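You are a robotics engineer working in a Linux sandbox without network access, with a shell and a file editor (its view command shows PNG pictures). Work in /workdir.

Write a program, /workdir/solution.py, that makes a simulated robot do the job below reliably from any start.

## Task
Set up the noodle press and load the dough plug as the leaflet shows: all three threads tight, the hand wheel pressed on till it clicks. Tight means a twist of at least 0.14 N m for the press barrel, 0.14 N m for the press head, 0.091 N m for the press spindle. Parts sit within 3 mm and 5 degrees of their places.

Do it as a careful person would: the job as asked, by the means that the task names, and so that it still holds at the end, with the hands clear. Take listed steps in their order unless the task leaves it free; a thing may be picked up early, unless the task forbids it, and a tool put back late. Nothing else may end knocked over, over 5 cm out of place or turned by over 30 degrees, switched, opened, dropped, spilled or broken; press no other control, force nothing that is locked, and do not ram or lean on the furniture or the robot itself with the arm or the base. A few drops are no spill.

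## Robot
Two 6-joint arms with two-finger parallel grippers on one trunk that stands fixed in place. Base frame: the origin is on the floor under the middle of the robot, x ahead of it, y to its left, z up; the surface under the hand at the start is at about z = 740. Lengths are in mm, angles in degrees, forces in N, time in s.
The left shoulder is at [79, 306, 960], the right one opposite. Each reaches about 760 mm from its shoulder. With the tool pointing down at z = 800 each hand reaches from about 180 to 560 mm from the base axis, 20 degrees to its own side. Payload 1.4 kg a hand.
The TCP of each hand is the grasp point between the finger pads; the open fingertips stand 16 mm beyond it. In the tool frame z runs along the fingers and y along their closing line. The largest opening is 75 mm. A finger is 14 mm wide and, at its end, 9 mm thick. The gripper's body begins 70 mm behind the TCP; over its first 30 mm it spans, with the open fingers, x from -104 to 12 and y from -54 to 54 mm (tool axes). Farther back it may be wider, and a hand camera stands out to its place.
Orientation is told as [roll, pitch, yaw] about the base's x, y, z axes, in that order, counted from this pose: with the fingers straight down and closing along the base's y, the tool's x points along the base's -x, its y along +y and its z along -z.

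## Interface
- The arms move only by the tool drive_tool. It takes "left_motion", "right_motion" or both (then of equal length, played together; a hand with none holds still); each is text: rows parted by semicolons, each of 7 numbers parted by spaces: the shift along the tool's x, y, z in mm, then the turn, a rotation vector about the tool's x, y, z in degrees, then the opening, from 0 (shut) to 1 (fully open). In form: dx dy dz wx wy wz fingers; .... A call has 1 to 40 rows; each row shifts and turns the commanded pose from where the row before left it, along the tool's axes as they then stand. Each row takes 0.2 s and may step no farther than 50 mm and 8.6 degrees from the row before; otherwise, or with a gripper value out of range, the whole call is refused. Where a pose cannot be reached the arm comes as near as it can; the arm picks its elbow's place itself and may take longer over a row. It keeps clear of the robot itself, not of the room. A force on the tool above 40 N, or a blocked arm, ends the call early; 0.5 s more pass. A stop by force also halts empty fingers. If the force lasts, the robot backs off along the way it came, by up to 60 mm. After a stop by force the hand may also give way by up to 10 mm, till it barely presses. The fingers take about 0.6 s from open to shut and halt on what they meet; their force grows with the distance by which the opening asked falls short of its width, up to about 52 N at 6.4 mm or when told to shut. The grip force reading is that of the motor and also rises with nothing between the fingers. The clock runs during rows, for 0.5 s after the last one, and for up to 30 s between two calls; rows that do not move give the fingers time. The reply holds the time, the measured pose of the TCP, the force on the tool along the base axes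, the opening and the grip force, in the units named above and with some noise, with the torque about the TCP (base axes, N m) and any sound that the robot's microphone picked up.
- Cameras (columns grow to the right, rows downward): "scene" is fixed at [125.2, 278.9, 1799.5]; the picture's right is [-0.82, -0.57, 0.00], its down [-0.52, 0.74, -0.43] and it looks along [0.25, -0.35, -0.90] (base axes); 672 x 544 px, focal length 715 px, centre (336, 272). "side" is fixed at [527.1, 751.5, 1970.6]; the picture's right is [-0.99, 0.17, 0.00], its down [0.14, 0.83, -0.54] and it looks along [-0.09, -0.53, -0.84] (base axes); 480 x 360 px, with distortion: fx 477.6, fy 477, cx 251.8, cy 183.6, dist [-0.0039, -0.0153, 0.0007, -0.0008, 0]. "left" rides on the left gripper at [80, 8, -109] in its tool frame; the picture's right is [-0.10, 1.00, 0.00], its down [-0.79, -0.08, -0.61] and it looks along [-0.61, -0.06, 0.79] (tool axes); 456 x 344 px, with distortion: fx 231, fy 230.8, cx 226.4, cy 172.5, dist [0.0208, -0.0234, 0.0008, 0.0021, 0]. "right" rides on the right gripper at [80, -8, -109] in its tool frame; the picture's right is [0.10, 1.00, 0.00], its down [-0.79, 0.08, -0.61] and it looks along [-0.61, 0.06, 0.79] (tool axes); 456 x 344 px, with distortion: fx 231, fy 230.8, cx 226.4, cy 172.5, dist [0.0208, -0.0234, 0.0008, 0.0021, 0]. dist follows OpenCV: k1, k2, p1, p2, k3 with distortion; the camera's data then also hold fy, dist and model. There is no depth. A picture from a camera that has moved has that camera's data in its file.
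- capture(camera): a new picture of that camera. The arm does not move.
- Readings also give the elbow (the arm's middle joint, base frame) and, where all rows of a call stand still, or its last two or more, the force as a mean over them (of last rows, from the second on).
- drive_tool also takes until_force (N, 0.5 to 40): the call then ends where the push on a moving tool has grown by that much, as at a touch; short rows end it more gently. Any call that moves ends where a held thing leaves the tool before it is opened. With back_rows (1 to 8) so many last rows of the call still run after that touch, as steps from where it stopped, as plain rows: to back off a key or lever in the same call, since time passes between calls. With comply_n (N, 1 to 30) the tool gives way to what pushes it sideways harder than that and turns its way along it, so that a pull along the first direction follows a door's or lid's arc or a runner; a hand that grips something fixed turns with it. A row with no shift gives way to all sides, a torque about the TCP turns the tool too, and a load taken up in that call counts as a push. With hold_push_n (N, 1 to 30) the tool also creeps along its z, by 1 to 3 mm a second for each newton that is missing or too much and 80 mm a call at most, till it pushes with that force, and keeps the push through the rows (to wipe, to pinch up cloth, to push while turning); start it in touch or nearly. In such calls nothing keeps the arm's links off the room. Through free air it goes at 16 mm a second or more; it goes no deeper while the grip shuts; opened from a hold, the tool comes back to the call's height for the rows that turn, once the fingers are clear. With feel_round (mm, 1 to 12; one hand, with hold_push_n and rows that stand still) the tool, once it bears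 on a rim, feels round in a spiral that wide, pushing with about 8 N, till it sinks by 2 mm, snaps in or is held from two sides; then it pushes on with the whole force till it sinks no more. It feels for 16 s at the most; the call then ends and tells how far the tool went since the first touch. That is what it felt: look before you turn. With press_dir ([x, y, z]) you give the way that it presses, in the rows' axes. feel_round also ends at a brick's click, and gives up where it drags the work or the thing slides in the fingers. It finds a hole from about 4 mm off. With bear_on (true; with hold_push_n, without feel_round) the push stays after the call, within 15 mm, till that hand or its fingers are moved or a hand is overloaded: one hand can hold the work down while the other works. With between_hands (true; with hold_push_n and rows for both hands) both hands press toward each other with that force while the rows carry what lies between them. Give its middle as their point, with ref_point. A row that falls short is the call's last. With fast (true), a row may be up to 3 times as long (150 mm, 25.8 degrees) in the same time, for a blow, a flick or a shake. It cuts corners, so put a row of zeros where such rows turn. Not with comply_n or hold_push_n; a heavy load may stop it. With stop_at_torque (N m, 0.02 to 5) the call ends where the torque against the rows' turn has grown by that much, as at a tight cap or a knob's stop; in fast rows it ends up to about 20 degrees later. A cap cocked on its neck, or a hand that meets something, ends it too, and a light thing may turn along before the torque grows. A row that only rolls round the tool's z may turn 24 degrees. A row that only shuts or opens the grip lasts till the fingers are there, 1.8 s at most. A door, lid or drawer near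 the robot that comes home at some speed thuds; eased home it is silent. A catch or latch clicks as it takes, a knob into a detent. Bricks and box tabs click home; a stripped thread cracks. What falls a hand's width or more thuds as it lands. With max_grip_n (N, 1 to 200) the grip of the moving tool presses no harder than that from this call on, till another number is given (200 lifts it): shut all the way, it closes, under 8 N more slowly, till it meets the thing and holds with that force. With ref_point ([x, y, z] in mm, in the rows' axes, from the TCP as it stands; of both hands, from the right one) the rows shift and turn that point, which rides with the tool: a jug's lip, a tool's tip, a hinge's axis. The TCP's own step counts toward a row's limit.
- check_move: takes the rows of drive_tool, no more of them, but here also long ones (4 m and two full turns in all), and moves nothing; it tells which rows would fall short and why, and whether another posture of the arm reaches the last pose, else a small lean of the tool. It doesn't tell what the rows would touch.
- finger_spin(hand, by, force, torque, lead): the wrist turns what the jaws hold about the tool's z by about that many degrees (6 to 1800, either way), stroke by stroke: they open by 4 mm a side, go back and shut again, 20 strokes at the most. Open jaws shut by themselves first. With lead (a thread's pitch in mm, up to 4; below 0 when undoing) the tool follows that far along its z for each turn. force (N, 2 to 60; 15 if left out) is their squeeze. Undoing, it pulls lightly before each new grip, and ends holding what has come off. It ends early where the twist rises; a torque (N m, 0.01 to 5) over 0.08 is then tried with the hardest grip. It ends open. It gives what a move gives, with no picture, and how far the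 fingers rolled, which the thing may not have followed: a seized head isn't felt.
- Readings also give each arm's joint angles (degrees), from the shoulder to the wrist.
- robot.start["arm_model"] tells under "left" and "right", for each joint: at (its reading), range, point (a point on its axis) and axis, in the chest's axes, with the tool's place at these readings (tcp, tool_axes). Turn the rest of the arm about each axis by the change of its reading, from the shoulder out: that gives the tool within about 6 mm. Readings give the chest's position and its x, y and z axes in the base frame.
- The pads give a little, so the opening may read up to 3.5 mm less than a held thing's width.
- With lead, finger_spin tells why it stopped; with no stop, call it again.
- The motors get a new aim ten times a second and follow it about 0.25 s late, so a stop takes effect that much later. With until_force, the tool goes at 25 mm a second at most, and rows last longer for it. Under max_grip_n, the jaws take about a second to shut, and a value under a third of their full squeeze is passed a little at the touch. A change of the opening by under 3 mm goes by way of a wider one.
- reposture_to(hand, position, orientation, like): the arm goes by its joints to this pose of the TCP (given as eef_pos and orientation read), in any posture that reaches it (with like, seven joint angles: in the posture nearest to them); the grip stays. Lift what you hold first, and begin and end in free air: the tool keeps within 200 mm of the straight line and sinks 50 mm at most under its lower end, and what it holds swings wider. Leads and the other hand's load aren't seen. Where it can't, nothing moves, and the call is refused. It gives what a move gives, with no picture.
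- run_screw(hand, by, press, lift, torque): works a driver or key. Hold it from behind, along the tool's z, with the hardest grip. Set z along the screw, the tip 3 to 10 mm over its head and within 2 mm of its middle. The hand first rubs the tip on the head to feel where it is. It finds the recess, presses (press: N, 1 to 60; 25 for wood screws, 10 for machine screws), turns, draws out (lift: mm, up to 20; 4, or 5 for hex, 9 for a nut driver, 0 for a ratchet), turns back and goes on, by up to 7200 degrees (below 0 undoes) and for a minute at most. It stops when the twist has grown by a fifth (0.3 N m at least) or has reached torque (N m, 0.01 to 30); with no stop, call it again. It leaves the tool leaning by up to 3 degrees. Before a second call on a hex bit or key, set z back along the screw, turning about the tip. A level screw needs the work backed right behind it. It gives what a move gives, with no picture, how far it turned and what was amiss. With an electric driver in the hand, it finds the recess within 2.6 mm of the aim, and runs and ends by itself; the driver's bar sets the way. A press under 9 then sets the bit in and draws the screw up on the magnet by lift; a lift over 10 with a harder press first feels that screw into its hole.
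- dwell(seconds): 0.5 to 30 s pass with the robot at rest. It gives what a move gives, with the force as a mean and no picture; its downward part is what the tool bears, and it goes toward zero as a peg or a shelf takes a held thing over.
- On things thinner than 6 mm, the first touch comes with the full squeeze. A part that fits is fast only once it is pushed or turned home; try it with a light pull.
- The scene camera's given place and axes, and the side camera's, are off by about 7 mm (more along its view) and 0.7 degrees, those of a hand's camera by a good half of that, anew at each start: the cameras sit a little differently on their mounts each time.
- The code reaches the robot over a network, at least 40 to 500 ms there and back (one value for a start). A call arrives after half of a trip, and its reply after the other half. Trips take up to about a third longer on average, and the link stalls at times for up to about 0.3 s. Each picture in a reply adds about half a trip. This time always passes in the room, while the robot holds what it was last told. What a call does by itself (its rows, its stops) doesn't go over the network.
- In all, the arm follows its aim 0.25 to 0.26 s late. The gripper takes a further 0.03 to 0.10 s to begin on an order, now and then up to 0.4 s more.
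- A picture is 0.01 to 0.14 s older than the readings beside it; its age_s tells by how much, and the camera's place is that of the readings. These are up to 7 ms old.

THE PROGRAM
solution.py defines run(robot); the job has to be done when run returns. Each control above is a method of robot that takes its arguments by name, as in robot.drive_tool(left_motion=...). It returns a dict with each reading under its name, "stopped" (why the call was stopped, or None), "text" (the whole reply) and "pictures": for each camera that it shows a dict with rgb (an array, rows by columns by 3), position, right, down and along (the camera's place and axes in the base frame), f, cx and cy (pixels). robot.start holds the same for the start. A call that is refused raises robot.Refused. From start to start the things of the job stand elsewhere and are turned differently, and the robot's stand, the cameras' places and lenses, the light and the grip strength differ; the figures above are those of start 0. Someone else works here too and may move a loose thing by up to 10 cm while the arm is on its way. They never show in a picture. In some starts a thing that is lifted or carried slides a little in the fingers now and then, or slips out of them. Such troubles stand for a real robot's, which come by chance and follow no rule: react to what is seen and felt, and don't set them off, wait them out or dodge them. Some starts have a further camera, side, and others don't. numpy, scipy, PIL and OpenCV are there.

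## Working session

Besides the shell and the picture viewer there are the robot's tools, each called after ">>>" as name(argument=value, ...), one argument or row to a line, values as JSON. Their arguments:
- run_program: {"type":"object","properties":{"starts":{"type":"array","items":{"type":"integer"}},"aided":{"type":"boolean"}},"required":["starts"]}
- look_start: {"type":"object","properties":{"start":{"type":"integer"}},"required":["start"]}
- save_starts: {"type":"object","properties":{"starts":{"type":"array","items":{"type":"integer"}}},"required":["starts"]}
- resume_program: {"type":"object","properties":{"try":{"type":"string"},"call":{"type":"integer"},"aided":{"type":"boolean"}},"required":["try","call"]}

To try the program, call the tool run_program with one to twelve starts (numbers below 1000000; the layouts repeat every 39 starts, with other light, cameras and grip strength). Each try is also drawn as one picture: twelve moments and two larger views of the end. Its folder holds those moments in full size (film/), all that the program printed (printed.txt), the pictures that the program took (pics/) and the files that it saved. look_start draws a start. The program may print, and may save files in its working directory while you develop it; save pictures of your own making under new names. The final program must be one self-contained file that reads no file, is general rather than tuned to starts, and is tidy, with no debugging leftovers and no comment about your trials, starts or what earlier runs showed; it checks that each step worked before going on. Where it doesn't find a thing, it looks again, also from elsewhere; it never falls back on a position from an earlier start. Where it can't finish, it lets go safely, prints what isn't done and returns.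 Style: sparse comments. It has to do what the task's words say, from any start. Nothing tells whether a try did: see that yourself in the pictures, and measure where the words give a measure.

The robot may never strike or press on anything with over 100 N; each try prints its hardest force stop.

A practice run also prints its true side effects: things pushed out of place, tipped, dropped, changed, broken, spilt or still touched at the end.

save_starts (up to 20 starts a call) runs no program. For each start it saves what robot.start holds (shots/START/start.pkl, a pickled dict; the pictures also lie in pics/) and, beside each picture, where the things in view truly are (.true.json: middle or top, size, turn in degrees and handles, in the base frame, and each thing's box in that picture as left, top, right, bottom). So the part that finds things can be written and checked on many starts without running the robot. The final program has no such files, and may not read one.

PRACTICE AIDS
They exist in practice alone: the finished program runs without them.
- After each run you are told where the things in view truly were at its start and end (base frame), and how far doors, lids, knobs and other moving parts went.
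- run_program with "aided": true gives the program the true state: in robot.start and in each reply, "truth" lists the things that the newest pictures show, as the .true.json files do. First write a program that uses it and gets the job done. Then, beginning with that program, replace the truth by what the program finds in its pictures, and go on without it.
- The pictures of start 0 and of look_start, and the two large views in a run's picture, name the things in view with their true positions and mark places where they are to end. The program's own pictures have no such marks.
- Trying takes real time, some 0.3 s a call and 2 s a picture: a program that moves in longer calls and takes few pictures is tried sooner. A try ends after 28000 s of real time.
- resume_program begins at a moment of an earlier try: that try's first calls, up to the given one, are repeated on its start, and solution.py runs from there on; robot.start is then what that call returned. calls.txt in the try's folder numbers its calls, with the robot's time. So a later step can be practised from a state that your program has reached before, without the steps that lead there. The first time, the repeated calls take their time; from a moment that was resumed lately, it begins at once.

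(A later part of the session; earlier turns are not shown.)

```bash
cd /workdir && cat src/g_plan.py src/h_job.py
```

```text
# Planning

@dataclass(frozen=True)
class Step:
    """How one part goes on. The first three heights are those of its bottom over the table."""
    kind: str
    guide: str  # the part that it is lined up with
    entry: float  # where it first meets the press
    depth: float  # how far down the hand takes it, before any turning
    seat: float
    floor: float  # the fingertips stay this far over its bottom
    width: float
    force: float
    slack: float = 2.5  # how far short of the depth it may stop
    pitch: float = 0.0
    torque: float = 0.0

    @property
    def is_fastened(self):
        return self.pitch > 0 or self.kind == "wheel"

    @property
    def clearance(self):
        """How far the open hand has to back off to be well clear of the part."""
        return max(SHAPES[self.kind].height - self.floor + 14, 32)

    def pinch(self, tool):
        """The point of the part that comes to lie midway between the fingers of this tool pose."""
        return np.r_[40.5 * unit(tool[:2, 3]), 20] if self.kind == "dish" else np.array([0, 0, self.floor + 7])


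STEPS = (
    Step("dish", "foot", 18, 14, 14, 13, 5, 30),
    Step("leg", "foot", 32, 14, 14, 50, 12, 30),
    Step("cradle", "foot", 103, 89, 89, 9, 49.5, 40),
    Step("die", "cradle", 106, 99.5, 97, 8, 42, 25, slack=3.5),
    Step("barrel", "cradle", 115, 103, 97, 42, 49, 26, pitch=3, torque=0.3),
    Step("plug", "barrel", 174, 155, 115, 22, 38, 10, slack=8),
    Step("piston", "barrel", 174, 157, 155, 20.5, 18, 20, slack=5),
    Step("head", "barrel", 184, 172, 166, 5, 58, 22, pitch=3, torque=0.3),
    Step("spindle", "head", 200, 199, 187, 27, 26, 34, pitch=4, torque=0.2),
    Step("wheel", "spindle", 242, 231, 231, 11, 53, 25),
)
SEATS = {"foot": 0, **{step.kind: step.seat for step in STEPS}}
TILTS = (0, 10, 20, -10, 28, 35, 42, -20, 48, -30, 54, 60)
FALLEN_TILTS = tuple(range(-138, 139, 6))
PAD = shift(z=9)  # the middle of the fingers' touch, in the tool frame
FINGER_PLAY = 15.0
HOVER, OVERHEAD, LIFT = 10.0, 30.0, 38.0


@dataclass
class Berth:
    """Where a part is to be put down: its pose when the hand has pushed it in, and the way in."""
    place: np.ndarray
    entry: float
    period: float = 0.0
    threaded: bool = False


@dataclass
class Plan:
    cost: float
    arm: Arm = None
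    grasp: np.ndarray = None


@functools.cache
def turns(step):
    return np.array([rz(yaw) for yaw in range(0, 360, step)])


@functools.cache
def grasps(step, tilts):
    """Tool poses in the part's frame. The dish is too wide for the hand and is pinched by its wall."""
    if step.kind == "dish":
        return np.array([shift(0, 40.5 * side, 20) @ rx(-22 * side) @ hand(0, tilt) @ inv(PAD)
                         for tilt in tilts for side in (1, -1)])

    def meets_flange(grasp):
        points = apply(grasp, hand_spheres(step.width)[:, :3])
        return any(((norm(points[:, :2]) < r + 1) & (points[:, 2] > low - 1) & (points[:, 2] < high)).any()
                   for _, _, r, low, high in SHAPES[step.kind].posts if r > step.width / 2 + 2.5)

    return np.array([grasp for tilt in tilts for grasp in [shift(z=step.floor + 7 * np.abs(cos_sin(tilt)).sum())
                                                           @ rz(30 * (step.kind == "wheel")) @ hand(0, tilt) @ inv(PAD)]
                     if not meets_flange(grasp)])


def tool_on(thing, grasp):
    """The tool poses for one grasp or many, raised where the fingertips would otherwise meet the table."""
    tools = thing.squared() @ grasp
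    tools[..., 2, 3] += np.maximum(TABLE - (tools[..., 2, :] @ [[7, -7], [0, 0], [16, 16], [1, 1]]).min(-1), 0)
    return tools


def strains(arm, step, tools, low, high, reserve):
    """For each tool pose: the postures at two heights over it and backed off from it, and how awkward they are."""
    q = arm.solve_all(np.stack([shift(z=low) @ tools, shift(z=high) @ tools,
                                tools @ shift(z=-step.clearance - HOVER)], -3))
    costs = ((np.degrees(np.arccos(np.clip(-tools[..., 2, 2], -1, 1))) / 31) ** 2 + (q[..., 0, 5] / 90) ** 2
             + ((q[..., 0, 4] - 90) / 30) ** 2 + (np.maximum(50 - q[..., 1, 2], 0) / 12) ** 2)
    return q, np.where(is_within_limits(q, reserve).all(-1) & (tools[..., 2, 2] < -0.3), costs, np.inf)


def crowding(gap, postures, reserve):
    cost = 0
    for q in postures:
        room = gap(q)
        if room < 1 + reserve / 2:
            return np.inf
        cost = max(cost, 10 / room)
    return cost


def approach(arm, gap, step, berth, hold, reserve):
    """The cost, the best yaw of the part in its berth, and the range of yaws to screw it through."""
    spacing, tolerance = berth.period or 10, 5 * berth.threaded
    postures, bounds = strains(arm, step, berth.place @ turns(spacing) @ inv(hold), 6, berth.entry + HOVER, reserve)
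    costs = np.full(len(bounds), np.inf)
    for index in bounds.argsort():
        if bounds[index] < costs.min() + tolerance:
            costs[index] = bounds[index] + crowding(gap, postures[index], reserve)
    cost, yaw = costs.min(), spacing * int(costs.argmin())
    if not berth.threaded or np.isinf(cost):
        return cost, yaw, None
    usable = np.roll(costs < cost + tolerance, -costs.argmin())
    first, last = yaw + 10 * int(usable.argmin() - 1), yaw - 10 * int(usable[::-1].argmin())
    if first - last < 40:
        return np.inf, None, None
    return cost + 200 / (first - last), min(first, max(yaw, last + 120)), (first, last)


def plan_transfer(scene, arms, step, thing, berth, limit=np.inf):
    """The easiest way to take a thing and put it into a berth with one grasp."""
    best = Plan(limit)
    options = turns(60 if thing.kind == "wheel" else 15)[:, None] @ grasps(step, FALLEN_TILTS if thing.fallen else TILTS)
    tools = tool_on(thing, options)
    handicaps = 0.0 * tools[..., 0, 0]
    if thing.fallen:
        handicaps[abs(tools[..., 2, 1]) > (0.35 if thing.shape.period else 0.1)] = np.inf
    for failed in thing.failed_grasps:
        handicaps += 4 * (norm(norm((tools - failed)[..., :3, :] * [30, 30, 30, 1])) < 18)
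    for arm in arms:
        gap, putting = scene.gauge(arm, step.width + FINGER_PLAY, thing), {}
        postures, costs = strains(arm, step, tools, 0, LIFT, 3)
        costs += 8 * ~scene.is_in_sight(tools @ shift(z=-step.clearance) @ arm.mount, thing.place)
        if not thing.is_raised:
            postures = postures[..., ::2, :]  # it need not go straight up
        for index in zip(*np.unravel_index((costs + handicaps).argsort(None), costs.shape)):
            cost, key = costs[index] + handicaps[index], index if berth.period else index[1]
            if cost >= best.cost:
                break
            if key not in putting:
                putting[key] = approach(arm, gap, step, berth, inv(tools[index]) @ thing.squared(), 4)[0]
            if cost + putting[key] < best.cost:
                cost += putting[key] + crowding(gap, postures[index], 3)
                best = Plan(cost, arm, options[index]) if cost < best.cost else best
    return best


def free_places(scene, arms, thing, spots):
    """Places on the bare table with room for the thing, the handiest first."""
    radius = max(thing.shape.radius, thing.shape.height / 2)
    places = [shift(x, y, TABLE) for x, y, room in spots if room > radius + 8]
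    return sorted((place for place in places if not scene.is_taken(place, radius + 22, thing)),
                  key=lambda place: sum((apart(place, arm.base) - 380) ** 2 for arm in arms))


def plan_relay(scene, arms, step, thing, berth, spots):
    """A halt on the table on the thing's way: upright, or else lying so that it can be stood up."""
    def cost(start, goal, limit):
        place, thing.place = thing.place, start
        result = plan_transfer(scene, arms, step, thing, goal, limit).cost
        thing.place = place
        return result

    def choose(options):
        """The first halt that is easy enough, by a standard that eases with every one that is tried."""
        best, best_cost = None, 45
        for index, (halt, goal) in enumerate(options):
            total = cost(thing.place, halt, best_cost)
            if total < best_cost:
                total += 2 * cost(halt.place, goal, (best_cost - total) / 2)
            if total < best_cost - 0.01:
                best, best_cost = halt, total
            if best and best_cost < 8 + index / 3:
                break
        return best

    places = free_places(scene, arms, thing, spots)[:90:3]
    halt = choose((Berth(place, 0), berth) for place in places)
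    if halt or not thing.fallen:
        return halt
    rest = thing.shape.resting(RESTS[thing.kind][0])
    return choose((Berth(place @ turn @ rest, 0), Berth(place, 0)) for place in places for turn in turns(30))


# Handling

GRIPPED = certainty(1.2, 0.4, 1.2, 0.5, 1.5, 0.7)
SLIPPED = certainty(4, 0.5, 5, 0.7, 9, 1)
PINCHED = certainty(4, 1.5, 4, 8, 8, 8)
SEATED = certainty(2.5, 2.5, 2.5, 3, 3, 4)


def grips(arm, step):
    """Whether the fingers are shut on something of the part's width. The pads give a little."""
    return arm.opening == 0 and -min(4.7, 0.8 * step.width) < arm.width() - step.width < 2.5


class Thread:
    """Turns a gripped part in its thread, stroke by stroke."""

    def __init__(self, arm, step, berth, yaw, span):
        self.arm, self.step, self.berth, self.yaw, self.span = arm, step, berth, yaw, span
        self.thing, self.length = arm.load, 360 * (step.depth - step.seat) / step.pitch

    def tool(self, yaw, screwed_in):
        sunk = self.step.pitch * np.clip(screwed_in, 0, self.length) / 360
        return shift(z=-sunk) @ self.berth.place @ rz(yaw) @ inv(self.arm.hold)

    def turn(self, goal, pace, force=0.0, **options):
        """Turns to a yaw. Gives True if the twist ended the turn."""
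        arm, push = self.arm, self.arm.push(force)
        stopped = arm.play([arm.reach(self.tool(yaw, self.thing.screwed_in + self.yaw - yaw)) + push
                            for yaw in np.linspace(self.yaw, goal, int(abs(self.yaw - goal) / pace) + 2)[1:]], **options)
        if stopped:
            middle = (self.yaw + goal) / 2
            goal = middle + heading(inv(self.berth.place @ rz(middle)) @ arm.tool() @ arm.hold)
        self.thing.screwed_in, self.yaw = self.thing.screwed_in + self.yaw - goal, goal
        if stopped and "torque" not in stopped:
            raise Trouble(f"the {arm.name} arm {stopped}")
        return bool(stopped)

    def grip_anew(self, goal):
        arm = self.arm
        arm.open(self.step.width + 10)
        arm.follow(arm.paced([arm.reach(self.tool(yaw, self.thing.screwed_in))
                              for yaw in np.linspace(self.yaw, goal, 25)], 40))
        arm.trim(1.2)
        arm.shut(self.step.force)
        if not grips(arm, self.step):
            raise Trouble(f"the {self.step.kind} was missed while it was turned")
        arm.load, self.yaw = self.thing, goal

    def wring(self, idle):
        """Turns on in small steps. Gives True once the twist has risen enough."""
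        for _ in range(8):
            self.turn(self.yaw - 2, 2)
            if self.arm.read("torque")[2] > idle + self.step.torque:
                self.turn(self.yaw + 5, 2)
                return True
            if self.yaw < self.span[1] - 4:
                break
        return False

    def tighten(self):
        """Gives True if the part got tight at the end of its thread."""
        (first, last), idle = self.span, []
        while self.thing.screwed_in < self.length + 540:
            if not self.turn(last, 7, 2.5 if self.thing.screwed_in < 200 else 0, stop_at_torque=0.2):
                idle.append(self.arm.read("torque")[2])
            elif self.wring(np.median(idle or [0.08])):
                return self.thing.screwed_in > self.length - 150
            if self.yaw < last + 15:
                self.grip_anew(first)
        return False

    def undo(self):
        first, last = self.span
        self.thing.screwed_in = min(self.thing.screwed_in, self.length)
        while self.thing.screwed_in > -90:
            if self.yaw > first - 15:
                self.grip_anew(last)
            self.turn(first, 7)
        self.thing.screwed_in = 0.0


class Job:
    def __init__(self, robot):
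        self.link, self.scene = Link(robot), Scene()
        self.arms = [Arm(self.link, "right"), Arm(self.link, "left")]
        self.eyes = Eyes(self.scene, self.arms)
        self.parts = {(step, index): None for step in STEPS for index in range(3 if step.kind == "leg" else 1)}

    def to_do(self):
        return [task for task, thing in self.parts.items() if not (thing and thing.fitted)]

    def guide(self, step):
        return self.scene.all(step.guide)[0]

    def seat(self, step, socket):
        offset = SOCKETS[socket] if step.kind == "leg" else (0, 0)
        return upright(self.guide(step).place) @ shift(*offset, step.seat - SEATS[step.guide])

    def berth(self, step, socket):
        return Berth(shift(z=step.depth - step.seat) @ self.seat(step, socket), step.entry - step.depth,
                     120 if step.kind == "cradle" else 0, step.pitch > 0)

    def nearest_arm(self, thing):
        return min(self.arms, key=lambda arm: apart(arm.base, thing.place))

    def find(self, arm, thing):
        """Looks for a thing that is not seen where it was."""
        if not self.eyes.look_for(arm, thing) and not self.eyes.search(thing):
            raise Trouble(f"the {thing.kind} was not found")

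    def take_hold(self, step, thing, berth):
        """Grips a thing with a grasp that suits the berth. Gives the arm that holds it."""
        for _ in range(6):
            plan = plan_transfer(self.scene, self.arms, step, thing, berth)
            if plan.arm is None:
                break
            arm = plan.arm
            thing.failed_grasps.append(tool_on(thing, plan.grasp))  # till it has worked
            if not self.close_in(arm, step, thing, plan.grasp):
                continue
            tool = tool_on(thing, plan.grasp)
            arm.glide(tool, 10)
            if norm((arm.tool() - tool)[:3, 3]) < 7:
                arm.trim(1.6)
                arm.shut(step.force)
            if grips(arm, step):
                hold = inv(arm.tool()) @ thing.squared()
                arm.hold = arm.first_hold = shift(y=-apply(hold, step.pinch(inv(hold)))[1]) @ hold
                arm.load = thing
                return arm
            arm.open(step.width + FINGER_PLAY)
            arm.back_off(step.clearance)
        if thing.setbacks % 2:  # something else may have been taken for it
            self.eyes.search(thing, elsewhere=True)
        raise Trouble(f"the {thing.kind} could not be {'gripped' if plan.arm else 'reached'}")

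    def close_in(self, arm, step, thing, grasp):
        """Brings the open hand up to a thing. Gives False if the grasp has to be planned anew."""
        opening, away = step.width + FINGER_PLAY, step.clearance * (1.4 if thing.fallen else 1)
< truncated lines 338-344 >
...l)
                arm.settle(1.2)
            view = arm.look()
            if not self.eyes.follow(view, thing):
                self.find(arm, thing)
                return False
            if apart(thing.place, before) > tolerance or abs(lean(thing.place) - lean(before)) > 10:
                thing.failed_grasps.pop()
                return False
            if distance > away:
                self.eyes.watch(view, thing.place)
        return self.scene.gauge(arm, opening, thing)(arm.reach(tool_on(thing, grasp))) > 1.5

    def pick(self, step, thing, berth):
        arm = self.take_hold(step, thing, berth)
        thing.guesses, thing.failed_grasps, thing.carrier, thing.seated = [thing.place], [], None, False
        above = arm.solve(shift(z=LIFT) @ arm.tool(arm.aim))
        if thing.is_raised or above is not None and self.scene.gauge(arm, arm.width(), thing)(above) > 2:
            arm.rise(LIFT, 8)
        else:
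            arm.back_off(LIFT)
        self.inspect_load(arm.look(), step)
        return arm

    def inspect_load(self, view, step):
        """Measures how the thing lies in the fingers. Gives False if the picture does not tell."""
        arm, thing = view.arm, view.arm.load
        if not grips(arm, step):
            raise Trouble(f"the {thing.kind} slipped out")
        tool, joint = arm.tool(view.joints), inv(PAD) @ arm.first_hold
        firm, loose = (hinged(PINCHED if thing.kind == "dish" else prior, joint) for prior in (GRIPPED, SLIPPED))
        fit = slid = self.eyes.fit(view, thing, tool @ arm.first_hold, firm, tool @ arm.hold)
        spread, random = np.linalg.inv(loose) + np.diag([0, 0, 0, 0, 0, 8]) ** 2, np.random.default_rng(0)
        for scale, widest in ((1.2, 7), (1, 4), (0.5, 4), (0.25, 3)):
            centre = view.pose @ slid.pose
            for slide in scale * random.multivariate_normal(np.zeros(6), spread, 20):
                slid = max(slid, self.eyes.fit(view, thing, tool @ arm.hold, np.linalg.inv(spread),
                                               centre @ twist(slide), widest), key=Fit.merit)
        if slid.merit() > max(fit.merit() + (0.01 if thing.setbacks else 0.022), FAIR_FIT + 0.05):
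            fit, arm.first_hold = slid, arm.mount @ slid.pose
        if fit.merit() > FAIR_FIT:
            arm.hold = arm.mount @ fit.pose
            thing.place = view.pose @ fit.pose
        return fit.merit() > FAIR_FIT + 0.04

    def way_in(self, arm, step, berth):
        return approach(arm, self.scene.gauge(arm, step.width + FINGER_PLAY, arm.load), step, berth, arm.hold, 0)

    def line_up(self, arm, step, berth_of, guide):
        """Brings the load to just over its berth. Gives its yaw there and the range for screwing."""
        looked_around = False
        for _ in range(4):
            berth = berth_of()
            cost, yaw, span = self.way_in(arm, step, berth)
            if np.isinf(cost):
                raise Trouble(f"the {step.kind} cannot be brought to its place")
            tool = shift(z=berth.entry + HOVER) @ berth.place @ rz(yaw) @ inv(arm.hold)
            gap = self.scene.gauge(arm, arm.opening, arm.load)
            higher = [arm.solve(shift(z=up) @ tool, 2) for up in np.linspace(OVERHEAD, 5, 6)]
            self.scene.travel(arm, next((q for q in higher if q is not None and gap(q) > 5), arm.reach(tool)))
            for close in (False, True, True, True):
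                if close:
                    arm.settle(1.0)
                view = arm.look()
                if not self.inspect_load(view, step) and close and guide and not arm.load.setbacks:
                    raise Trouble(f"the {step.kind} has shifted in the fingers")
                if guide and not self.eyes.follow(view, guide) and not looked_around:
                    if not self.eyes.look_for(arm, guide):
                        raise Trouble(f"the {guide.kind} is not where it was")
                    looked_around = True
                    break
                if apart(berth_of().place, berth.place) > 10:
                    break
                over = shift(z=berth.entry + HOVER) @ berth_of().place @ rz(yaw)
                if close and norm(untwist(inv(over) @ arm.load.place) * [1, 1, 0.4, 1, 1, 1]) < 2.5:
                    return yaw, span
                if arm.solve(over @ inv(arm.hold)) is None:
                    break
                arm.glide(over @ inv(arm.hold), 8)
        raise Trouble(f"the {step.kind} could not be lined up")

    def sink(self, arm, tool, entry, slack):
        """Lowers the tool to a pose in short steps, and feels round more widely wherever it gets stuck."""
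        arm.glide(shift(z=entry + 3) @ tool, 5)
        arm.trim(0.6)
        above, stuck = entry + 3, 0
        while stuck < 6:
            goal = max(above - (2 if stuck else 7), 0)
            arm.feel_round(shift(z=goal) @ tool, 1 + 0.7 * stuck, (1.5 + stuck) * (stuck > 0 or goal == 0))
            before, above = above, arm.tool()[2, 3] - tool[2, 3]
            if above < 1.3 and goal == 0 or above < slack and stuck > 1:
                return True
            stuck = stuck + 1 if before - above < 2.5 else 0
        return False

    def snap(self, arm, tool, entry):
        """Presses the wheel on till it clicks."""
        self.link.heard = ""
        self.sink(arm, shift(z=4) @ tool, entry - 4, 2.5)
        for force in (6, 10, 14, 18):
            if "snap" not in self.link.heard:
                arm.feel_round(shift(z=max(arm.tool()[2, 3] - tool[2, 3] - 2, 0)) @ tool, 1.0, force)
        return "snap" in self.link.heard

    def screw(self, arm, step, berth, yaw, span):
        """Gives True if the part got tight, else takes it out of the thread again."""
        thread = Thread(arm, step, berth, yaw, span)
        arm.feel_round(thread.tool(yaw, arm.load.screwed_in), 2, 3)
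        if thread.tighten():
            return True
        thread.undo()
        return False

    def let_go(self, arm, step, berth, guide):
        arm.load.carrier, arm.load.seated = guide, bool(guide)
        arm.load.place = berth.place @ rz(heading(inv(berth.place) @ arm.tool() @ arm.hold))
        arm.bias = arm.bias / 2
        arm.follow([arm.joints()] * 2)
        arm.open(step.width + FINGER_PLAY)
        arm.back_off(step.clearance)

    def put(self, arm, step, berth_of, guide=None):
        for _ in range(3):
            yaw, span = self.line_up(arm, step, berth_of, guide)
            berth = berth_of()
            tool = berth.place @ rz(yaw) @ inv(arm.hold)
            if step.kind == "wheel" and guide:
                inside = self.snap(arm, tool, berth.entry)
            else:
                inside = self.sink(arm, tool, berth.entry, step.slack if guide else 5)
            if inside and (not span or self.screw(arm, step, berth, yaw, span)):
                self.let_go(arm, step, berth, guide)
                return
            arm.load.setbacks += 1
            arm.rise((shift(z=berth.entry + HOVER) @ tool - arm.tool(arm.aim))[2, 3], 5)
        raise Trouble(f"the {step.kind} did not go in")

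    def screw_on(self, step, thing, berth):
        """Goes on with a part that was left in its thread."""
        thing.place, thing.carrier = shift(z=-step.pitch * thing.screwed_in / 360) @ berth.place, self.guide(step)
        arm = self.take_hold(step, thing, berth)
        _, yaw, span = self.way_in(arm, step, berth)
        if not span:
            raise Trouble(f"there is no room to turn the {step.kind}")
        yaw += heading(inv(berth.place @ rz(yaw)) @ arm.tool() @ arm.hold)
        if not self.screw(arm, step, berth, yaw, span):
            arm.rise(LIFT, 5)
            raise Trouble(f"the {step.kind} did not get tight")
        self.let_go(arm, step, berth, self.guide(step))
        return arm

    def transfer(self, step, thing, socket):
        """Takes a part to its berth, by way of the table if one grasp will not do. Gives the arm that did it."""
        berth = self.berth(step, socket)
        if thing.fitted:
            return self.nearest_arm(thing)
        if thing.screwed_in > 0:
            return self.screw_on(step, thing, berth)
        for _ in range(3):
            limit = 25 if step.kind == "leg" else 0 if thing.fallen and step.pitch else 12
            if plan_transfer(self.scene, self.arms, step, thing, berth).cost < limit:
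                break
            halt = plan_relay(self.scene, self.arms, step, thing, berth, self.eyes.bare_spots)
            if not halt:
                break
            self.put(self.pick(step, thing, halt), step, lambda: halt)
            if not thing.fallen:
                break
        arm = self.pick(step, thing, berth)
        self.put(arm, step, lambda: self.berth(step, socket), self.guide(step))
        return arm

    def check(self, arm, step, thing, socket):
        """Looks whether a part sits right, and from elsewhere if that is in doubt."""
        guide, yaw, amiss = self.guide(step), heading(inv(self.seat(step, socket)) @ thing.place), []
        thing.place = self.seat(step, socket) @ rz(yaw)
        for view in itertools.chain([arm.look()], self.eyes.views_of(arm, thing.place, 3)):
            if amiss:
                self.eyes.follow(view, guide)
            thing.place = self.seat(step, socket) @ rz(yaw)
            fit = self.eyes.fit(view, thing, thing.place, SEATED)
            error = inv(thing.place) @ view.pose @ fit.pose
            if (fit.merit() > FAIR_FIT and norm(error[:2, 3]) < 4.5 and abs(error[2, 3]) < 3.5
                    and lean(error) < np.clip(110 / thing.shape.radius, 2, 5)):
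                return
            amiss.append((fit, view.pose @ fit.pose))
        seen = [place for fit, place in amiss if fit.merit() > GOOD_FIT]
        if len(seen) > 1 and not step.is_fastened and step.kind != "plug":
            thing.place, thing.carrier = seen[-1], None
            raise Trouble(f"the {step.kind} does not sit right")
        missing = not seen and any(fit.count > 25 and fit.quality < FAIR_FIT for fit, _ in amiss)
        if missing and self.eyes.search(thing) and not thing.carrier:
            raise Trouble(f"the {step.kind} has come off")

    def set_down(self, arm, step):
        """Puts the load on a free spot of the table, or a leg back into the rack."""
        thing, halts = arm.load, [Berth(place, 0) for place in free_places(self.scene, [arm], arm.load,
                                                                           self.eyes.bare_spots)]
        for rack in self.scene.all("rack") * (step.kind == "leg"):
            holes = [rack.place @ shift(*hole, LEG_FLOOR) for hole in RACK_HOLES]
            halts[:0] = [Berth(hole, rack.shape.height - LEG_FLOOR) for hole in holes
                         if all(leg is thing or apart(leg.place, hole) > 20 for leg in self.scene.all("leg"))]
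        for limit in (10, 30):
            for halt in halts:
                if self.way_in(arm, step, halt)[0] < limit:
                    self.put(arm, step, lambda: halt)
                    thing.carrier = self.scene.all("rack")[0] if halt.entry else None
                    return
        raise Trouble(f"there is no place to put the {step.kind} down")

    def find_dropped(self, arm, step, thing, socket):
        """Looks under the hand first. A part that fell over the press may have landed in it."""
        seat, thing.place = self.seat(step, socket), shift(*(arm.tool() @ arm.hold)[:2, 3], TABLE)
        if apart(thing.place, seat) < 40:
            thing.guesses += [seat, shift(z=step.depth - step.seat) @ seat, shift(z=step.entry - step.seat) @ seat]
        self.link.call("dwell", seconds=2)
        if not self.eyes.search(thing):
            raise Trouble(f"the {step.kind} has fallen and was not found")
        if norm((thing.place - seat)[:3, 3]) < 4 and lean(thing.place) < 5 and not step.is_fastened:
            thing.carrier, thing.seated = self.guide(step), True

    def recover(self, step, thing, socket):
        """Frees the hands after a mishap, and looks for what has fallen and at the press."""
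        for arm in self.arms:
            if arm.load and grips(arm, step) and thing.screwed_in <= 0:
                arm.rise(12, 5)
                self.set_down(arm, step)
            elif arm.opening < FULL_OPENING:
                dropped = arm.load and thing.screwed_in <= 0
                arm.open(step.width + FINGER_PLAY)
                if self.scene.gauge(arm, arm.opening, thing if dropped else None)(arm.aim) < 12:
                    arm.back_off(step.clearance)
                if dropped:
                    self.find_dropped(arm, step, thing, socket)
        self.find(self.nearest_arm(self.guide(step)), self.guide(step))

    def fit_part(self, step, thing, socket):
        """Tries till the part sits, or till the part under it turns out to have come off."""
        troubled = False
        while thing.setbacks < 10:
            try:
                if troubled:
                    self.recover(step, thing, socket)
                if self.guide(step).fitted:
                    self.check(self.transfer(step, thing, socket), step, thing, socket)
                return
            except Trouble as trouble:
                print(f"Trying again, as {trouble}.")
                troubled, thing.setbacks = True, thing.setbacks + 1
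        raise Trouble(f"the {step.kind} could not be fitted")

    def loose(self, kind):
        """The next part of a kind."""
        things = [thing for thing in self.scene.all(kind) if thing not in self.parts.values()]
        if not things:
            things = [self.scene.add(kind, shift(400, 0, TABLE))]
            if not self.eyes.search(things[0]):
                raise Trouble(f"the {kind} was not found")
        return min(things, key=lambda thing: thing.place[1, 3])

    def assemble(self):
        self.eyes.prepare()
        foot = self.scene.all("foot")[0].place
        sockets = sorted(range(3), key=lambda i: -apart(foot @ shift(*SOCKETS[i]), self.arms[1].base))
        while self.to_do():
            step, index = self.to_do()[0]
            thing = self.parts[step, index] = self.parts[step, index] or self.loose(step.kind)
            self.fit_part(step, thing, sockets[index])

    def withdraw(self):
        """Lowers whatever is still held till it stands on something, lets go and takes the hands away."""
        for arm in self.arms:
            try:
                if arm.load:
                    arm.lower(arm.load.place[2, 3] - TABLE + 10)
                    arm.open(arm.width() + FINGER_PLAY)
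                    arm.back_off(50)
                self.scene.park(arm)
            except Trouble as trouble:
                print(f"The {arm.name} hand is not parked, as {trouble}.")


def run(robot):
    job = Job(robot)
    try:
        job.assemble()
    except Trouble as trouble:
        print(f"Stopped, as {trouble}. Not fitted: {', '.join(step.kind for step, _ in job.to_do())}.")
    job.withdraw()
```

```bash
cd /workdir && cat src/a_geometry.py src/d_arm.py src/e_scene.py
```

```text
"""Sets up the noodle press and loads the dough plug, guided by the two hand cameras.

Poses are 4x4 matrices in the base frame. Lengths are in mm, angles in degrees.
"""
import functools
import itertools
import math
from dataclasses import dataclass

import cv2
import numpy as np
from scipy.ndimage import gaussian_filter, maximum_filter
from scipy.signal import fftconvolve
from scipy.sparse.csgraph import dijkstra

TABLE = 740.0


class Trouble(Exception):
    """A step did not work out."""


# Geometry

def shift(x=0.0, y=0.0, z=0.0):
    return np.array([[1.0, 0, 0, x], [0, 1, 0, y], [0, 0, 1, z], [0, 0, 0, 1]])


def cos_sin(angle):
    return math.cos(math.radians(angle)), math.sin(math.radians(angle))


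def rx(angle):
    c, s = cos_sin(angle)
    return np.array([[1.0, 0, 0, 0], [0, c, -s, 0], [0, s, c, 0], [0, 0, 0, 1]])


def ry(angle):
    c, s = cos_sin(angle)
    return np.array([[c, 0, s, 0], [0, 1.0, 0, 0], [-s, 0, c, 0], [0, 0, 0, 1]])


def rz(angle):
    c, s = cos_sin(angle)
    return np.array([[c, -s, 0, 0], [s, c, 0, 0], [0, 0, 1.0, 0], [0, 0, 0, 1]])


def pose(axes, origin):
    result = shift(*origin)
    result[:3, :3] = axes
    return result


def inv(a):
    return pose(a[:3, :3].T, -a[:3, :3].T @ a[:3, 3])


def apply(a, points):
    return np.asarray(points) @ a[:3, :3].T + a[:3, 3]


def twist(step):
    """The pose given by a shift and a rotation vector."""
    return pose(cv2.Rodrigues(np.radians(np.asarray(step[3:], float)))[0], step[:3])


def untwist(a):
    return np.concatenate([a[:3, 3], np.degrees(cv2.Rodrigues(a[:3, :3])[0].ravel())])


def blend(a, b, share):
    return a @ twist(share * untwist(inv(a) @ b))


def norm(v):
    return np.linalg.norm(v, axis=-1)


def unit(v):
    return v / (norm(v)[..., None] + 1e-12)


def angle_of(x, y):
    return math.degrees(math.atan2(y, x))


def heading(a):
    return angle_of(a[0, 0], a[1, 0])


def lean(a):
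    return angle_of(a[2, 2], norm(a[:2, 2]))


def upright(a):
    return shift(*a[:3, 3]) @ rz(heading(a))


def on_table(a):
    return shift(*a[:2, 3], TABLE) @ rz(heading(a))


def apart(a, b):
    return norm(a[:2, 3] - b[:2, 3])


def circle(radius, count, phase=0.0):
    angles = np.radians(phase + np.arange(count) * 360 / count)
    return np.c_[radius * np.cos(angles), radius * np.sin(angles)]


def hand(yaw, tilt=0.0, roll=0.0):
    """Fingers down, then tilted so that they point a little toward yaw."""
    return rz(yaw) @ ry(-tilt) @ rx(roll) @ ry(180)


# Arms

JOINT_LOW = np.array([-146, -86, 32, -86, 4, -116])
JOINT_HIGH = np.array([171, 116, 158, 86, 176, 116])
BIAS_LIMIT = np.array([2.0, 2.5, 2.5, 5, 5, 5])
DITHER = np.array([0.35, 0.7, -0.9, 0.8, 0.7, 0.8])
ERROR_SPREAD = np.array([1, 1, 1, 2, 2, 4, 0.6, 0.6, 0.6, 6, 6, 4, 0.7, 0.7, 0.4, 0.6, 0.6, 0.6, 0.12, 0.12, 0.12])
SAGGING = np.array([[0, 1, 0, 0, 0, 0], [0, 1, 1, 0, 0, 0], [0, 0, 0, 1, 0, 0]])  # the joints that bear each link
STIFFNESS = np.array([80, 80, 80, 10, 10, 10])  # N m per radian
FULL_OPENING = 75.0


def forward(side, q):
    return (shift(60, 300 * side, 960) @ rz(-side * q[0]) @ shift(20) @ ry(q[1]) @ shift(z=264) @ ry(q[2])
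            @ shift(-60, 0, 245) @ ry(q[3]) @ shift(z=74.25) @ rx(side * (90 - q[4])) @ rz(-side * q[5])
            @ shift(44, 0, 166.05))


def inverse(side, tools):
    """The joint angles for one tool pose or many; NaN where a pose is out of reach."""
    x, y, z = np.moveaxis(tools[..., :3, :] @ [-44, 0, -166.05, 1] - [60, 300 * side, 960], -1, 0)
    swing = np.arctan2(y, x)
    ahead, across = ((tools[..., 0, axis] + 1j * tools[..., 1, axis]) * np.exp(-1j * swing) for axis in (2, 0))
    pitch, bend = np.arctan2(ahead.real, tools[..., 2, 2]) % (2 * np.pi), -np.arcsin(np.clip(ahead.imag, -1, 1))
    pitched = (tools[..., 2, 0] + 1j * across.real) * np.exp(-1j * pitch)
    roll = np.arctan2(np.cos(bend) * across.imag + np.sin(bend) * pitched.real, pitched.imag)
    wrist = z + 1j * (np.hypot(x, y) - 20) - 74.25 * np.exp(1j * pitch)
    upper, fore = 264, math.hypot(245, 60)
    cosine = (abs(wrist) ** 2 - upper ** 2 - fore ** 2) / (2 * upper * fore)
    elbow = np.arccos(np.where(abs(cosine) > 1, np.nan, cosine))
    q1, q2 = np.angle(wrist) - np.angle(upper + fore * np.exp(1j * elbow)), elbow + math.atan2(60, 245)
    return np.degrees(np.stack([-side * swing, q1, q2, pitch - q1 - q2, np.pi / 2 - side * bend, -side * roll], -1))


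def is_within_limits(q, reserve=0):
    """A nearly straight elbow gives little more reach, so it needs more reserve."""
    return ((q > JOINT_LOW + reserve * np.array([1, 1, 3, 1, 1, 1])) & (q < JOINT_HIGH - reserve)).all(-1)


@functools.cache
def hand_spheres(opening):
    """The gripper and its camera as spheres (x, y, z, radius) in the tool frame."""
    corners = np.array([[8, -66], [8, 16], [-7, 16], [-98, -55], [-40, -40]], float)
    outline = np.vstack([np.linspace(a, b, count, endpoint=False)
                         for a, b, count in zip(corners, np.roll(corners, -1, 0), (8, 2, 16, 2, 2))])
    spheres = [(x, side * (opening / 2 + y), z, 0) for x, z in outline for y in (0, 13 - z / 4.2) for side in (1, -1)]
    spheres += [(x, y, -84, 14) for x in np.linspace(-88, -2, 6) for y in np.linspace(-40, 40, 5)]
    spheres += [(-44, 0, -130, 38), (-44, 0, -175, 45), (80, 0, -109, 22), (45, 0, -112, 14)]
    return np.array(spheres, float)


def forearm_spheres(side, q):
    """The wrist's motor and the forearm as spheres in the tool frame."""
    wrist = shift(-44, 0, -166.05) @ rz(side * q[5]) @ rx(side * (q[4] - 90))
    forearm = wrist @ shift(z=-74.25) @ ry(-q[3])
    centres = [apply(wrist, [[-62, 0, 0], [-50, 0, -50]]), apply(forearm, [[0, 0, -z] for z in (0, 60, 120, 180)])]
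    return np.c_[np.vstack(centres), np.full(6, 42)]


class Link:
    """The robot and its latest readings."""

    def __init__(self, robot):
        self.robot, self.latest, self.heard = robot, robot.start, ""

    def call(self, name, **arguments):
        try:
            reply = getattr(self.robot, name)(**arguments)
        except self.robot.Refused as refusal:
            raise Trouble(f"the robot refused a move: {refusal}") from refusal
        if "left_eef_pos" in reply:
            self.latest = reply
        self.heard += reply.get("heard") or ""
        return reply


class Arm:
    """One arm with a model of how far its tool truly lies from where the motors read it."""

    def __init__(self, link, name):
        self.link, self.name, self.side = link, name, 1 if name == "left" else -1
        self.base, self.frame = shift(60, 300 * self.side), np.eye(4)
        self.command, self.bias, self.opening = self.reading(), np.zeros(6), self.width()
        picture = link.latest["pictures"].get(name) or link.call("capture", camera=name)["pictures"][name]
        self.given_mount = self.finger_mount = inv(self.reading()) @ camera_pose(picture)
        self.table_colour, self.load, self.hold, self.first_hold = np.ones(3), None, None, None
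        self.set_errors(np.zeros(len(ERROR_SPREAD)))
        self.aim = self.joints()

    def read(self, key):
        return np.array(self.link.latest[f"{self.name}_{key}"], float)

    def width(self):
        return float(self.read("grip_width"))

    def reading(self):
        roll, pitch, yaw = self.read("orientation")
        return shift(*self.read("eef_pos")) @ rz(yaw) @ ry(pitch) @ rx(roll) @ ry(180)

    def joints(self):
        return inverse(self.side, self.reading())

    def set_errors(self, errors):
        """Joint offsets, sag, the offset of the arm's base and that of the camera."""
        self.errors = errors
        middle = shift(350, 50 * self.side, 800)
        self.stand = self.frame @ middle @ twist(errors[9:15]) @ inv(middle)
        self.mount = self.finger_mount @ twist(errors[15:])

    def offsets(self, q):
        loads = np.sin(np.radians(np.cumsum(q[..., 1:4], -1) - [0, 14, 0])) - [0.6, 1, 0]
        return self.errors[:6] + (self.errors[6:9] + [0.3, 0.3, 0.4]) * loads @ SAGGING

    def tool(self, q=None):
        """The true pose of the tool at these joint readings, or now."""
        q = self.joints() if q is None else q
        return self.stand @ forward(self.side, q + self.offsets(q))

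    def solve_all(self, tools):
        """The joint readings at which the tool truly has these poses."""
        true = inverse(self.side, inv(self.stand) @ tools)
        return true - self.offsets(true - self.offsets(true))

    def solve(self, tool, reserve=0):
        q = self.solve_all(tool)
        return q if is_within_limits(q, reserve) else None

    def bearing(self, place):
        return angle_of(*(place - self.base)[:2, 3])

    def look(self):
        view = View(self, self.link.call("capture", camera=self.name)["pictures"][self.name])
        if self.load:
            self.load.place = self.tool(view.joints) @ self.hold
        return view

    def fit_mount(self, views):
        """Finds how the camera sits on the hand from the fingers' outline."""
        at, prior = inv(self.given_mount), certainty(3.5, 2.5, 4.5, 0.35, 0.35, 0.35)
        starts = [at @ shift(*offset) for offset in itertools.product((-7, 0, 7), (-5, 0, 5), (-9, 0, 9))]
        at = max((views[0].fit(views[0].fingers, at, prior, (), start, 5) for start in starts), key=Fit.merit).pose
        for view in views:
            fit = view.fit(view.fingers, at, prior, widest=1.3)
            at, prior = fit.pose, prior + fit.information
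        self.finger_mount = inv(at)
        self.set_errors(self.errors)
        for view in views:
            view.mask_fingers()

    def calibrate(self, sightings, place):
        """Fits the errors to sightings (view, fit) of the foot. Gives its place and the misfits."""
        def misfits(x):
            self.set_errors(x[:-3])
            there = place @ shift(*x[-3:-1]) @ rz(x[-1])
            gaps = [inv(view.pose @ fit.pose) @ there for view, fit in sightings]
            return np.array([untwist(gap @ rz(-120 * round(heading(gap) / 120))) for gap in gaps])

        noise = np.diag([0.3, 0.3, 0.3, 0.02, 0.02, 0.02])
        weights = np.array([fit.information @ np.linalg.inv(np.eye(6) + noise @ fit.information)
                            for _, fit in sightings])
        x, prior = np.r_[self.errors, 0, 0, 0], certainty(*ERROR_SPREAD, 50, 50, 50)
        for tolerance in (1000, 200, 50, 12, 12, 12):
            errors = misfits(x)
            slopes = np.stack([(misfits(x + 0.01 * step) - errors) * 100 for step in np.eye(len(x))], 2)
            scores = np.einsum("ni,nij,nj->n", errors, weights, errors)
            weighted = np.einsum("nik,nij,n->nkj", slopes, weights, 1 / (1 + scores / tolerance))
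            x = x - np.linalg.solve(prior + (weighted @ slopes).sum(0),
                                    prior @ x + np.einsum("nkj,nj->k", weighted, errors))
        self.set_errors(x[:-3])
        return place @ shift(*x[-3:-1]) @ rz(x[-1]), scores

    def play(self, rows, opening=None, **options):
        """Sends the arm through rows of joint readings. Gives the reason if it was stopped."""
        self.opening = min(self.opening if opening is None else opening, FULL_OPENING)
        way = [(self.command, self.aim)]
        for q in rows:
            start, goal = way[-1][0], forward(self.side, q + self.bias)
            parts = int(max(norm(untwist(inv(start) @ goal).reshape(2, 3)) / [48, 8.3])) + 1
            way += [(blend(start, goal, (i + 1) / parts), q) for i in range(parts)]
        for first in range(1, len(way), 40):
            command, steps = self.command, []
            for goal, aim in way[first:first + 40]:
                steps.append(np.round(untwist(inv(command) @ goal), 3))
                command = command @ twist(steps[-1])
            text = ";".join(" ".join(f"{v:.3f}" for v in (*step, self.opening / FULL_OPENING)) for step in steps)
            reply = self.link.call("drive_tool", **{f"{self.name}_motion": text}, **options)
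            if reply["stopped"] or "out of reach" in reply["text"]:
                self.command, self.aim, self.bias = self.reading(), self.joints(), np.zeros(6)
                if not reply["stopped"]:
                    self.link.call("reposture_to", hand=self.name, position=self.read("eef_pos").tolist(),
                                   orientation=self.read("orientation").tolist())
                return reply["stopped"] or "fell short"
            self.command, self.aim = command, aim
        return None

    def paced(self, path, pace):
        """Rows along a path of joint readings, about pace mm apart, easing in and out."""
        tools = [forward(self.side, q) for q in path]
        steps = np.array([untwist(inv(a) @ b) for a, b in zip(tools, tools[1:])])
        way = np.r_[0, np.cumsum(np.maximum(norm(steps[:, :3]) / pace, norm(steps[:, 3:]) / 7.5) + 1e-9)]
        rows = np.arange(int(way[-1]) + 3)
        marks = np.cumsum(np.minimum(1, np.minimum(rows + 0.8, rows[::-1] + 0.3) / 2))
        return list(np.stack([np.interp(marks / marks[-1] * way[-1], way, joint) for joint in np.array(path).T], 1))

    def reach(self, tool):
        q = self.solve(tool, -2)
        if q is None:
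            raise Trouble("a move is out of reach")
        return q

    def follow(self, rows, opening=None):
        stopped = self.play(rows, opening)
        if stopped:
            raise Trouble(f"the {self.name} arm {stopped}")

    def glide(self, goal, pace=15, rest=1):
        """Moves the tool along a straight line."""
        start = self.tool(self.aim)
        rows = self.paced([self.reach(blend(start, goal, share)) for share in np.linspace(0, 1, 9)], pace)
        self.follow(rows + rows[-1:] * rest)

    def rise(self, height, pace=15):
        """Goes straight up, as far as the arm reaches."""
        here = self.tool(self.aim)
        goals = (shift(z=up) @ here for up in np.linspace(height, 0, 9))
        self.glide(next((goal for goal in goals if self.solve(goal, -1) is not None), here), pace, 2)

    def back_off(self, distance):
        self.glide(self.tool(self.aim) @ shift(z=-distance), 12, 2)

    def push(self, force):
        """How much farther the soft joints have to be sent for the tool to press down with this force."""
        height = self.tool(self.aim)[2, 3]
        levers = np.array([height - self.tool(self.aim + 0.01 * step)[2, 3] for step in np.eye(6)]) * 100
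        return force * levers * np.degrees(1) ** 2 / 1000 / STIFFNESS

    def feel_round(self, tool, radius, force):
        """Circles with the tool while it sinks to a pose and presses down."""
        drop, push, rows = (tool - self.tool(self.aim))[2, 3], self.push(force), []
        for i, share in enumerate(np.linspace(0, 1, int(9 + 3 * radius))[1:]):
            x, y = np.interp(share, [0, 0.25, 0.7, 0.9], [0.3, radius, radius, 0]) * np.array(cos_sin(65 * i))
            rows.append(self.reach(shift(x, y, -drop * max(1 - 1.3 * share, 0)) @ tool) + push)
        self.follow(rows)
        self.aim = self.aim - push

    def lower(self, depth):
        """Goes straight down till something is touched."""
        rows = [self.solve(shift(z=-drop) @ self.tool(self.aim)) for drop in np.arange(0, depth, 4)]
        self.play(list(itertools.takewhile(lambda q: q is not None, rows)), until_force=8)

    def settle(self, tolerance):
        """Shakes the joints free of their friction."""
        self.follow([self.aim + share * DITHER for share in (1, -1, 0.8, -0.65, 0.5, -0.35, 0.2, -0.1, 0, 0)])
        self.trim(tolerance)

    def trim(self, tolerance):
        """Corrects the command, within bounds, till the tool rests where it was sent."""
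        for gain in (0.8, 0.6, 0.6, 0.5):
            if norm((self.tool() - self.tool(self.aim))[:3, 3] * [1, 1, 0.4]) < tolerance:
                break
            change = np.clip(self.bias + gain * (self.aim - self.joints()), -BIAS_LIMIT, BIAS_LIMIT) - self.bias
            self.bias = self.bias + change
            self.follow([self.aim - share * change for share in (0.75, 0.5, 0.25, 0, 0)])

    def open(self, opening):
        self.load = None
        self.play([self.aim], opening)

    def shut(self, force):
        self.play([self.aim], 0, max_grip_n=force)
        self.play([self.aim] * 2)


# The scene

TRAVEL_MARGINS = (22, 15, 9, 5)
SELF_MARGIN = 7.0  # the robot keeps its gripper this far from its platform, going by the readings
LEAFLET_HALF_WIDTH, LEAFLET_HEIGHT, LEAFLET_LEAN = 210.0, 265.0, 36.0
ROBOT_POSTS = np.array([[60, 300, 62, 800, 1000], [60, -300, 62, 800, 1000], [0, 0, 80, 800, 1600]], float)
PARKED_POSTS = np.array([[280, 415, 105, 980, 1400], [140, 345, 60, 1000, 1400]], float)


def to_platform(points, front=161):
    return (abs(points - [0, 0, 825]) - [front, 450, 32]).max(-1)


class Thing:
    def __init__(self, kind, place, carrier=None):
        self.kind, self.shape, self.place, self.carrier = kind, SHAPES[kind], place, carrier
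        self.guesses, self.failed_grasps, self.setbacks = [], [], 0
        self.seated, self.screwed_in = kind == "foot", 0.0

    @property
    def fitted(self):
        return self.seated and self.root().kind == "foot"

    @property
    def fallen(self):
        return lean(self.place) > 12

    @property
    def is_raised(self):
        return apply(self.place, self.shape.hull)[:, 2].min() > TABLE + 3

    def root(self):
        return self.carrier.root() if self.carrier else self

    def squared(self):
        """Its place without the slight lean, or the turn about its own axis, that a picture may suggest."""
        if not self.fallen:
            return upright(self.place)
        if self.shape.period:
            return self.place
        return shift(*self.place[:3, 3]) @ rz(angle_of(*self.place[:2, 2])) @ ry(lean(self.place))

    def posts(self):
        """Upright cylinders (x, y, radius, bottom, top) that contain it."""
        x, y, r, low, high = self.shape.posts.T
        if not self.fallen:
            bottoms = apply(self.place, np.c_[x, y, low])
            return np.c_[bottoms[:, :2], r, bottoms[:, 2], bottoms[:, 2] + high - low]
        return np.vstack([np.c_[centres[:, :2], r, centres[:, 2] - r, centres[:, 2] + r]
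                          for z in np.linspace(low, high, 5) for centres in [apply(self.place, np.c_[x, y, z])]])


class Scene:
    """What is known to stand on the table. Till that is charted, all of its first 110 mm count as taken."""

    def __init__(self):
        self.things, self.leaflet, self.platform_front, self.charted = [], shift(480, 0, TABLE), 170.0, False
        self.low_walls, self.high_walls = np.array([-np.inf, -545.0]), np.array([700.0, 545.0])

    def make_room(self, place):
        """There may be a wall a hand's width beyond any part."""
        self.low_walls = np.minimum(self.low_walls, place[:2, 3] - 92)
        self.high_walls = np.maximum(self.high_walls, place[:2, 3] + 92)

    def add(self, kind, place, carrier=None):
        self.things.append(Thing(kind, place, carrier))
        if kind != "saucer":
            self.make_room(place)
        return self.things[-1]

    def all(self, kind):
        return [thing for thing in self.things if thing.kind == kind]

    def move(self, thing, place):
        """Notes a thing's new place, and that of what it carries."""
        for rider in self.things:
            if rider.carrier is thing:
                self.move(rider, upright(place) @ inv(upright(thing.place)) @ rider.place)
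        thing.place = place
        self.make_room(place)

    def posts(self, skip=None):
        return np.vstack([np.zeros((0, 5))] + [thing.posts() for thing in self.things if thing is not skip])

    def is_taken(self, place, radius, own=None):
        posts = np.vstack([np.zeros((0, 5))] + [thing.posts() for thing in self.things if thing.root() is not own
                                                and thing is not own])
        return (norm(posts[:, :2] - place[:2, 3]) < posts[:, 2] + radius).any()

    def is_in_sight(self, cameras, spot):
        """For each of the cameras' poses, whether the platform leaves the view of the spot free."""
        return to_platform(np.linspace(cameras[..., :3, 3], spot[:3, 3], 30), self.platform_front).min(0) > 3

    def ledges(self, near, radius):
        """Closely spaced points around a place on which a fallen thing may lie."""
        steps = np.arange(-radius, radius, 3.0)
        points = np.stack(np.meshgrid(steps, steps), -1).reshape(-1, 2)
        points = points[norm(points) < radius] + near[:2, 3]
        heights = np.full(len(points), TABLE)
        for x, y, r, low, high in self.posts():
            if low < TABLE + 40:
                heights = np.maximum(heights, np.round(high) * (norm(points - [x, y]) < r - 2))
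        points = np.c_[points, heights]
        u, v, _ = apply(inv(self.leaflet), points).T
        return points[(heights < TABLE + 29) & ((u < 0) | (abs(v) > LEAFLET_HALF_WIDTH))]

    def gauge(self, arm, opening, skip=None, loaded=False, floor=TABLE - 5):
        """A function of the joints that tells how far the arm stays from everything."""
        rigid, gripper = hand_spheres(opening), hand_spheres(opening)[:-2]
        if loaded:
            rigid = np.vstack([rigid, np.pad(apply(arm.hold, arm.load.shape.hull), ((0, 0), (0, 1)))])
        px, py, radii, low, high = np.vstack([ROBOT_POSTS, PARKED_POSTS * [1, -arm.side, 1, 1, 1], self.posts(skip)]).T
        floor, half_width = (floor, LEAFLET_HALF_WIDTH) if self.charted else (TABLE + 95, np.inf)
        to_leaflet, (c, s) = inv(self.leaflet), cos_sin(LEAFLET_LEAN)

        def gap(q):
            spheres = np.vstack([rigid, forearm_spheres(arm.side, q)])
            centres = apply(arm.tool(q), spheres[:, :3])
            x, y, z = np.hsplit(centres, 3)
            radial, axial = np.hypot(x - px, y - py) - radii, np.maximum(low - z, z - high)
            to_posts = np.where((radial > 0) & (axial > 0), np.hypot(radial, axial), np.maximum(radial, axial))
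            to_posts[len(rigid):, :len(ROBOT_POSTS)] = np.inf
            u, v, w = apply(to_leaflet, centres).T
            to_board = np.max([w * s - u * c, abs(v) - half_width, w - LEAFLET_HEIGHT], 0)
            to_walls = np.minimum(centres[:, :2] - self.low_walls, self.high_walls - centres[:, :2]).min(1)
            nearest = np.min([to_posts.min(1), to_board, to_platform(centres, self.platform_front), to_walls,
                              centres[:, 2] - floor], 0)
            as_read = to_platform(apply(forward(arm.side, q), gripper[:, :3])) - gripper[:, 3] - SELF_MARGIN
            return min((nearest - spheres[:, 3]).min(), as_read.min())

        return gap

    def travel(self, arm, goal, opening=None):
        """Takes the arm round all obstacles. A load goes straight up first, and more slowly."""
        gap = self.gauge(arm, max(arm.opening, opening or 0), arm.load, bool(arm.load), TABLE + 15)
        if arm.load:
            here, least = arm.tool(arm.aim), min(gap(arm.aim) - 1.5, 10)
            needed, height = ((arm.tool(goal) - here) @ arm.hold)[2, 3], 0
            while height < needed - 10:
                q = arm.solve(shift(z=height + 10) @ here, 2)
                if q is None or gap(q) < least:
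                    break
                height += 10
            if height:
                arm.rise(height, 11)
        stops = route(arm, arm.aim, goal, gap)
        arm.bias = np.zeros(6)
        arm.follow([row for a, b in zip(stops, stops[1:])
                    for row in arm.paced(np.linspace(a, b, 9), 25 if arm.load else 40)] + [goal] * 3, opening)

    def park(self, arm):
        goal = arm.reach(arm.base @ rz(28 * arm.side) @ shift(215, 0, 1000) @ hand(0))
        if norm(goal - arm.aim) > 12:
            self.travel(arm, goal)


def route(arm, start, goal, gap):
    """Joint readings from start to goal, between which the arm can move straight in its joints."""
    ends = [(arm.tool(q)[:3, 3], gap(q) - 1.5) for q in (start, goal)]
    detours = [q + [0, -back, fold, back - fold + pitch, 0, 0] for q in (start, (start + goal) / 2, goal)
               for back in (0, 7, 15, 25, 40, 55) for fold in (-40, -22, -10, 0, 12, 28) for pitch in (0, -25)]
    detours += [arm.solve_all(shift(z=up) @ arm.tool(q) @ shift(z=-back)) for q in (start, goal)
                for up, back in itertools.product((0, 30, 70, 120, 180), (0, 40))]
    random = np.random.default_rng(0)
    for margin in TRAVEL_MARGINS:
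        def is_clear(q):
            here = arm.tool(q)[:3, 3]
            return gap(q) > min(margin, *(room + margin * norm(here - end) / 150 for end, room in ends))

        nodes = [start, goal] + [q for q in detours if is_within_limits(q) and is_clear(q)]
        path = shortest_path(np.array(nodes), is_clear)
        if path is not None:
            return path
        detours += [q + random.normal(0, 20, 6) for q in (start, goal) for _ in range(40)]
    raise Trouble("there is no free way")


def shortest_path(nodes, is_clear):
    """From the first node to the second. An edge is checked only once a path would use it."""
    lengths = norm((nodes[:, None] - nodes) * [7, 7, 6, 4, 3, 2])
    costs, checked = lengths + 60, set()
    for _ in range(1500):
        before = dijkstra(costs, indices=1, return_predecessors=True)[1]
        if before[0] < 0:
            break
        path = [0]
        while path[-1] != 1:
            path.append(before[path[-1]])
        for a, b in (edge for edge in zip(path, path[1:]) if edge not in checked):
            shares = sorted(np.linspace(0, 1, int(lengths[a, b] / 14) + 3)[1:-1], key=lambda share: abs(share - 0.5))
            if not all(is_clear(nodes[a] + share * (nodes[b] - nodes[a])) for share in shares):
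                costs[a, b] = costs[b, a] = 0
                break
            checked.add((a, b))
        else:
            return nodes[path]
    return None
```

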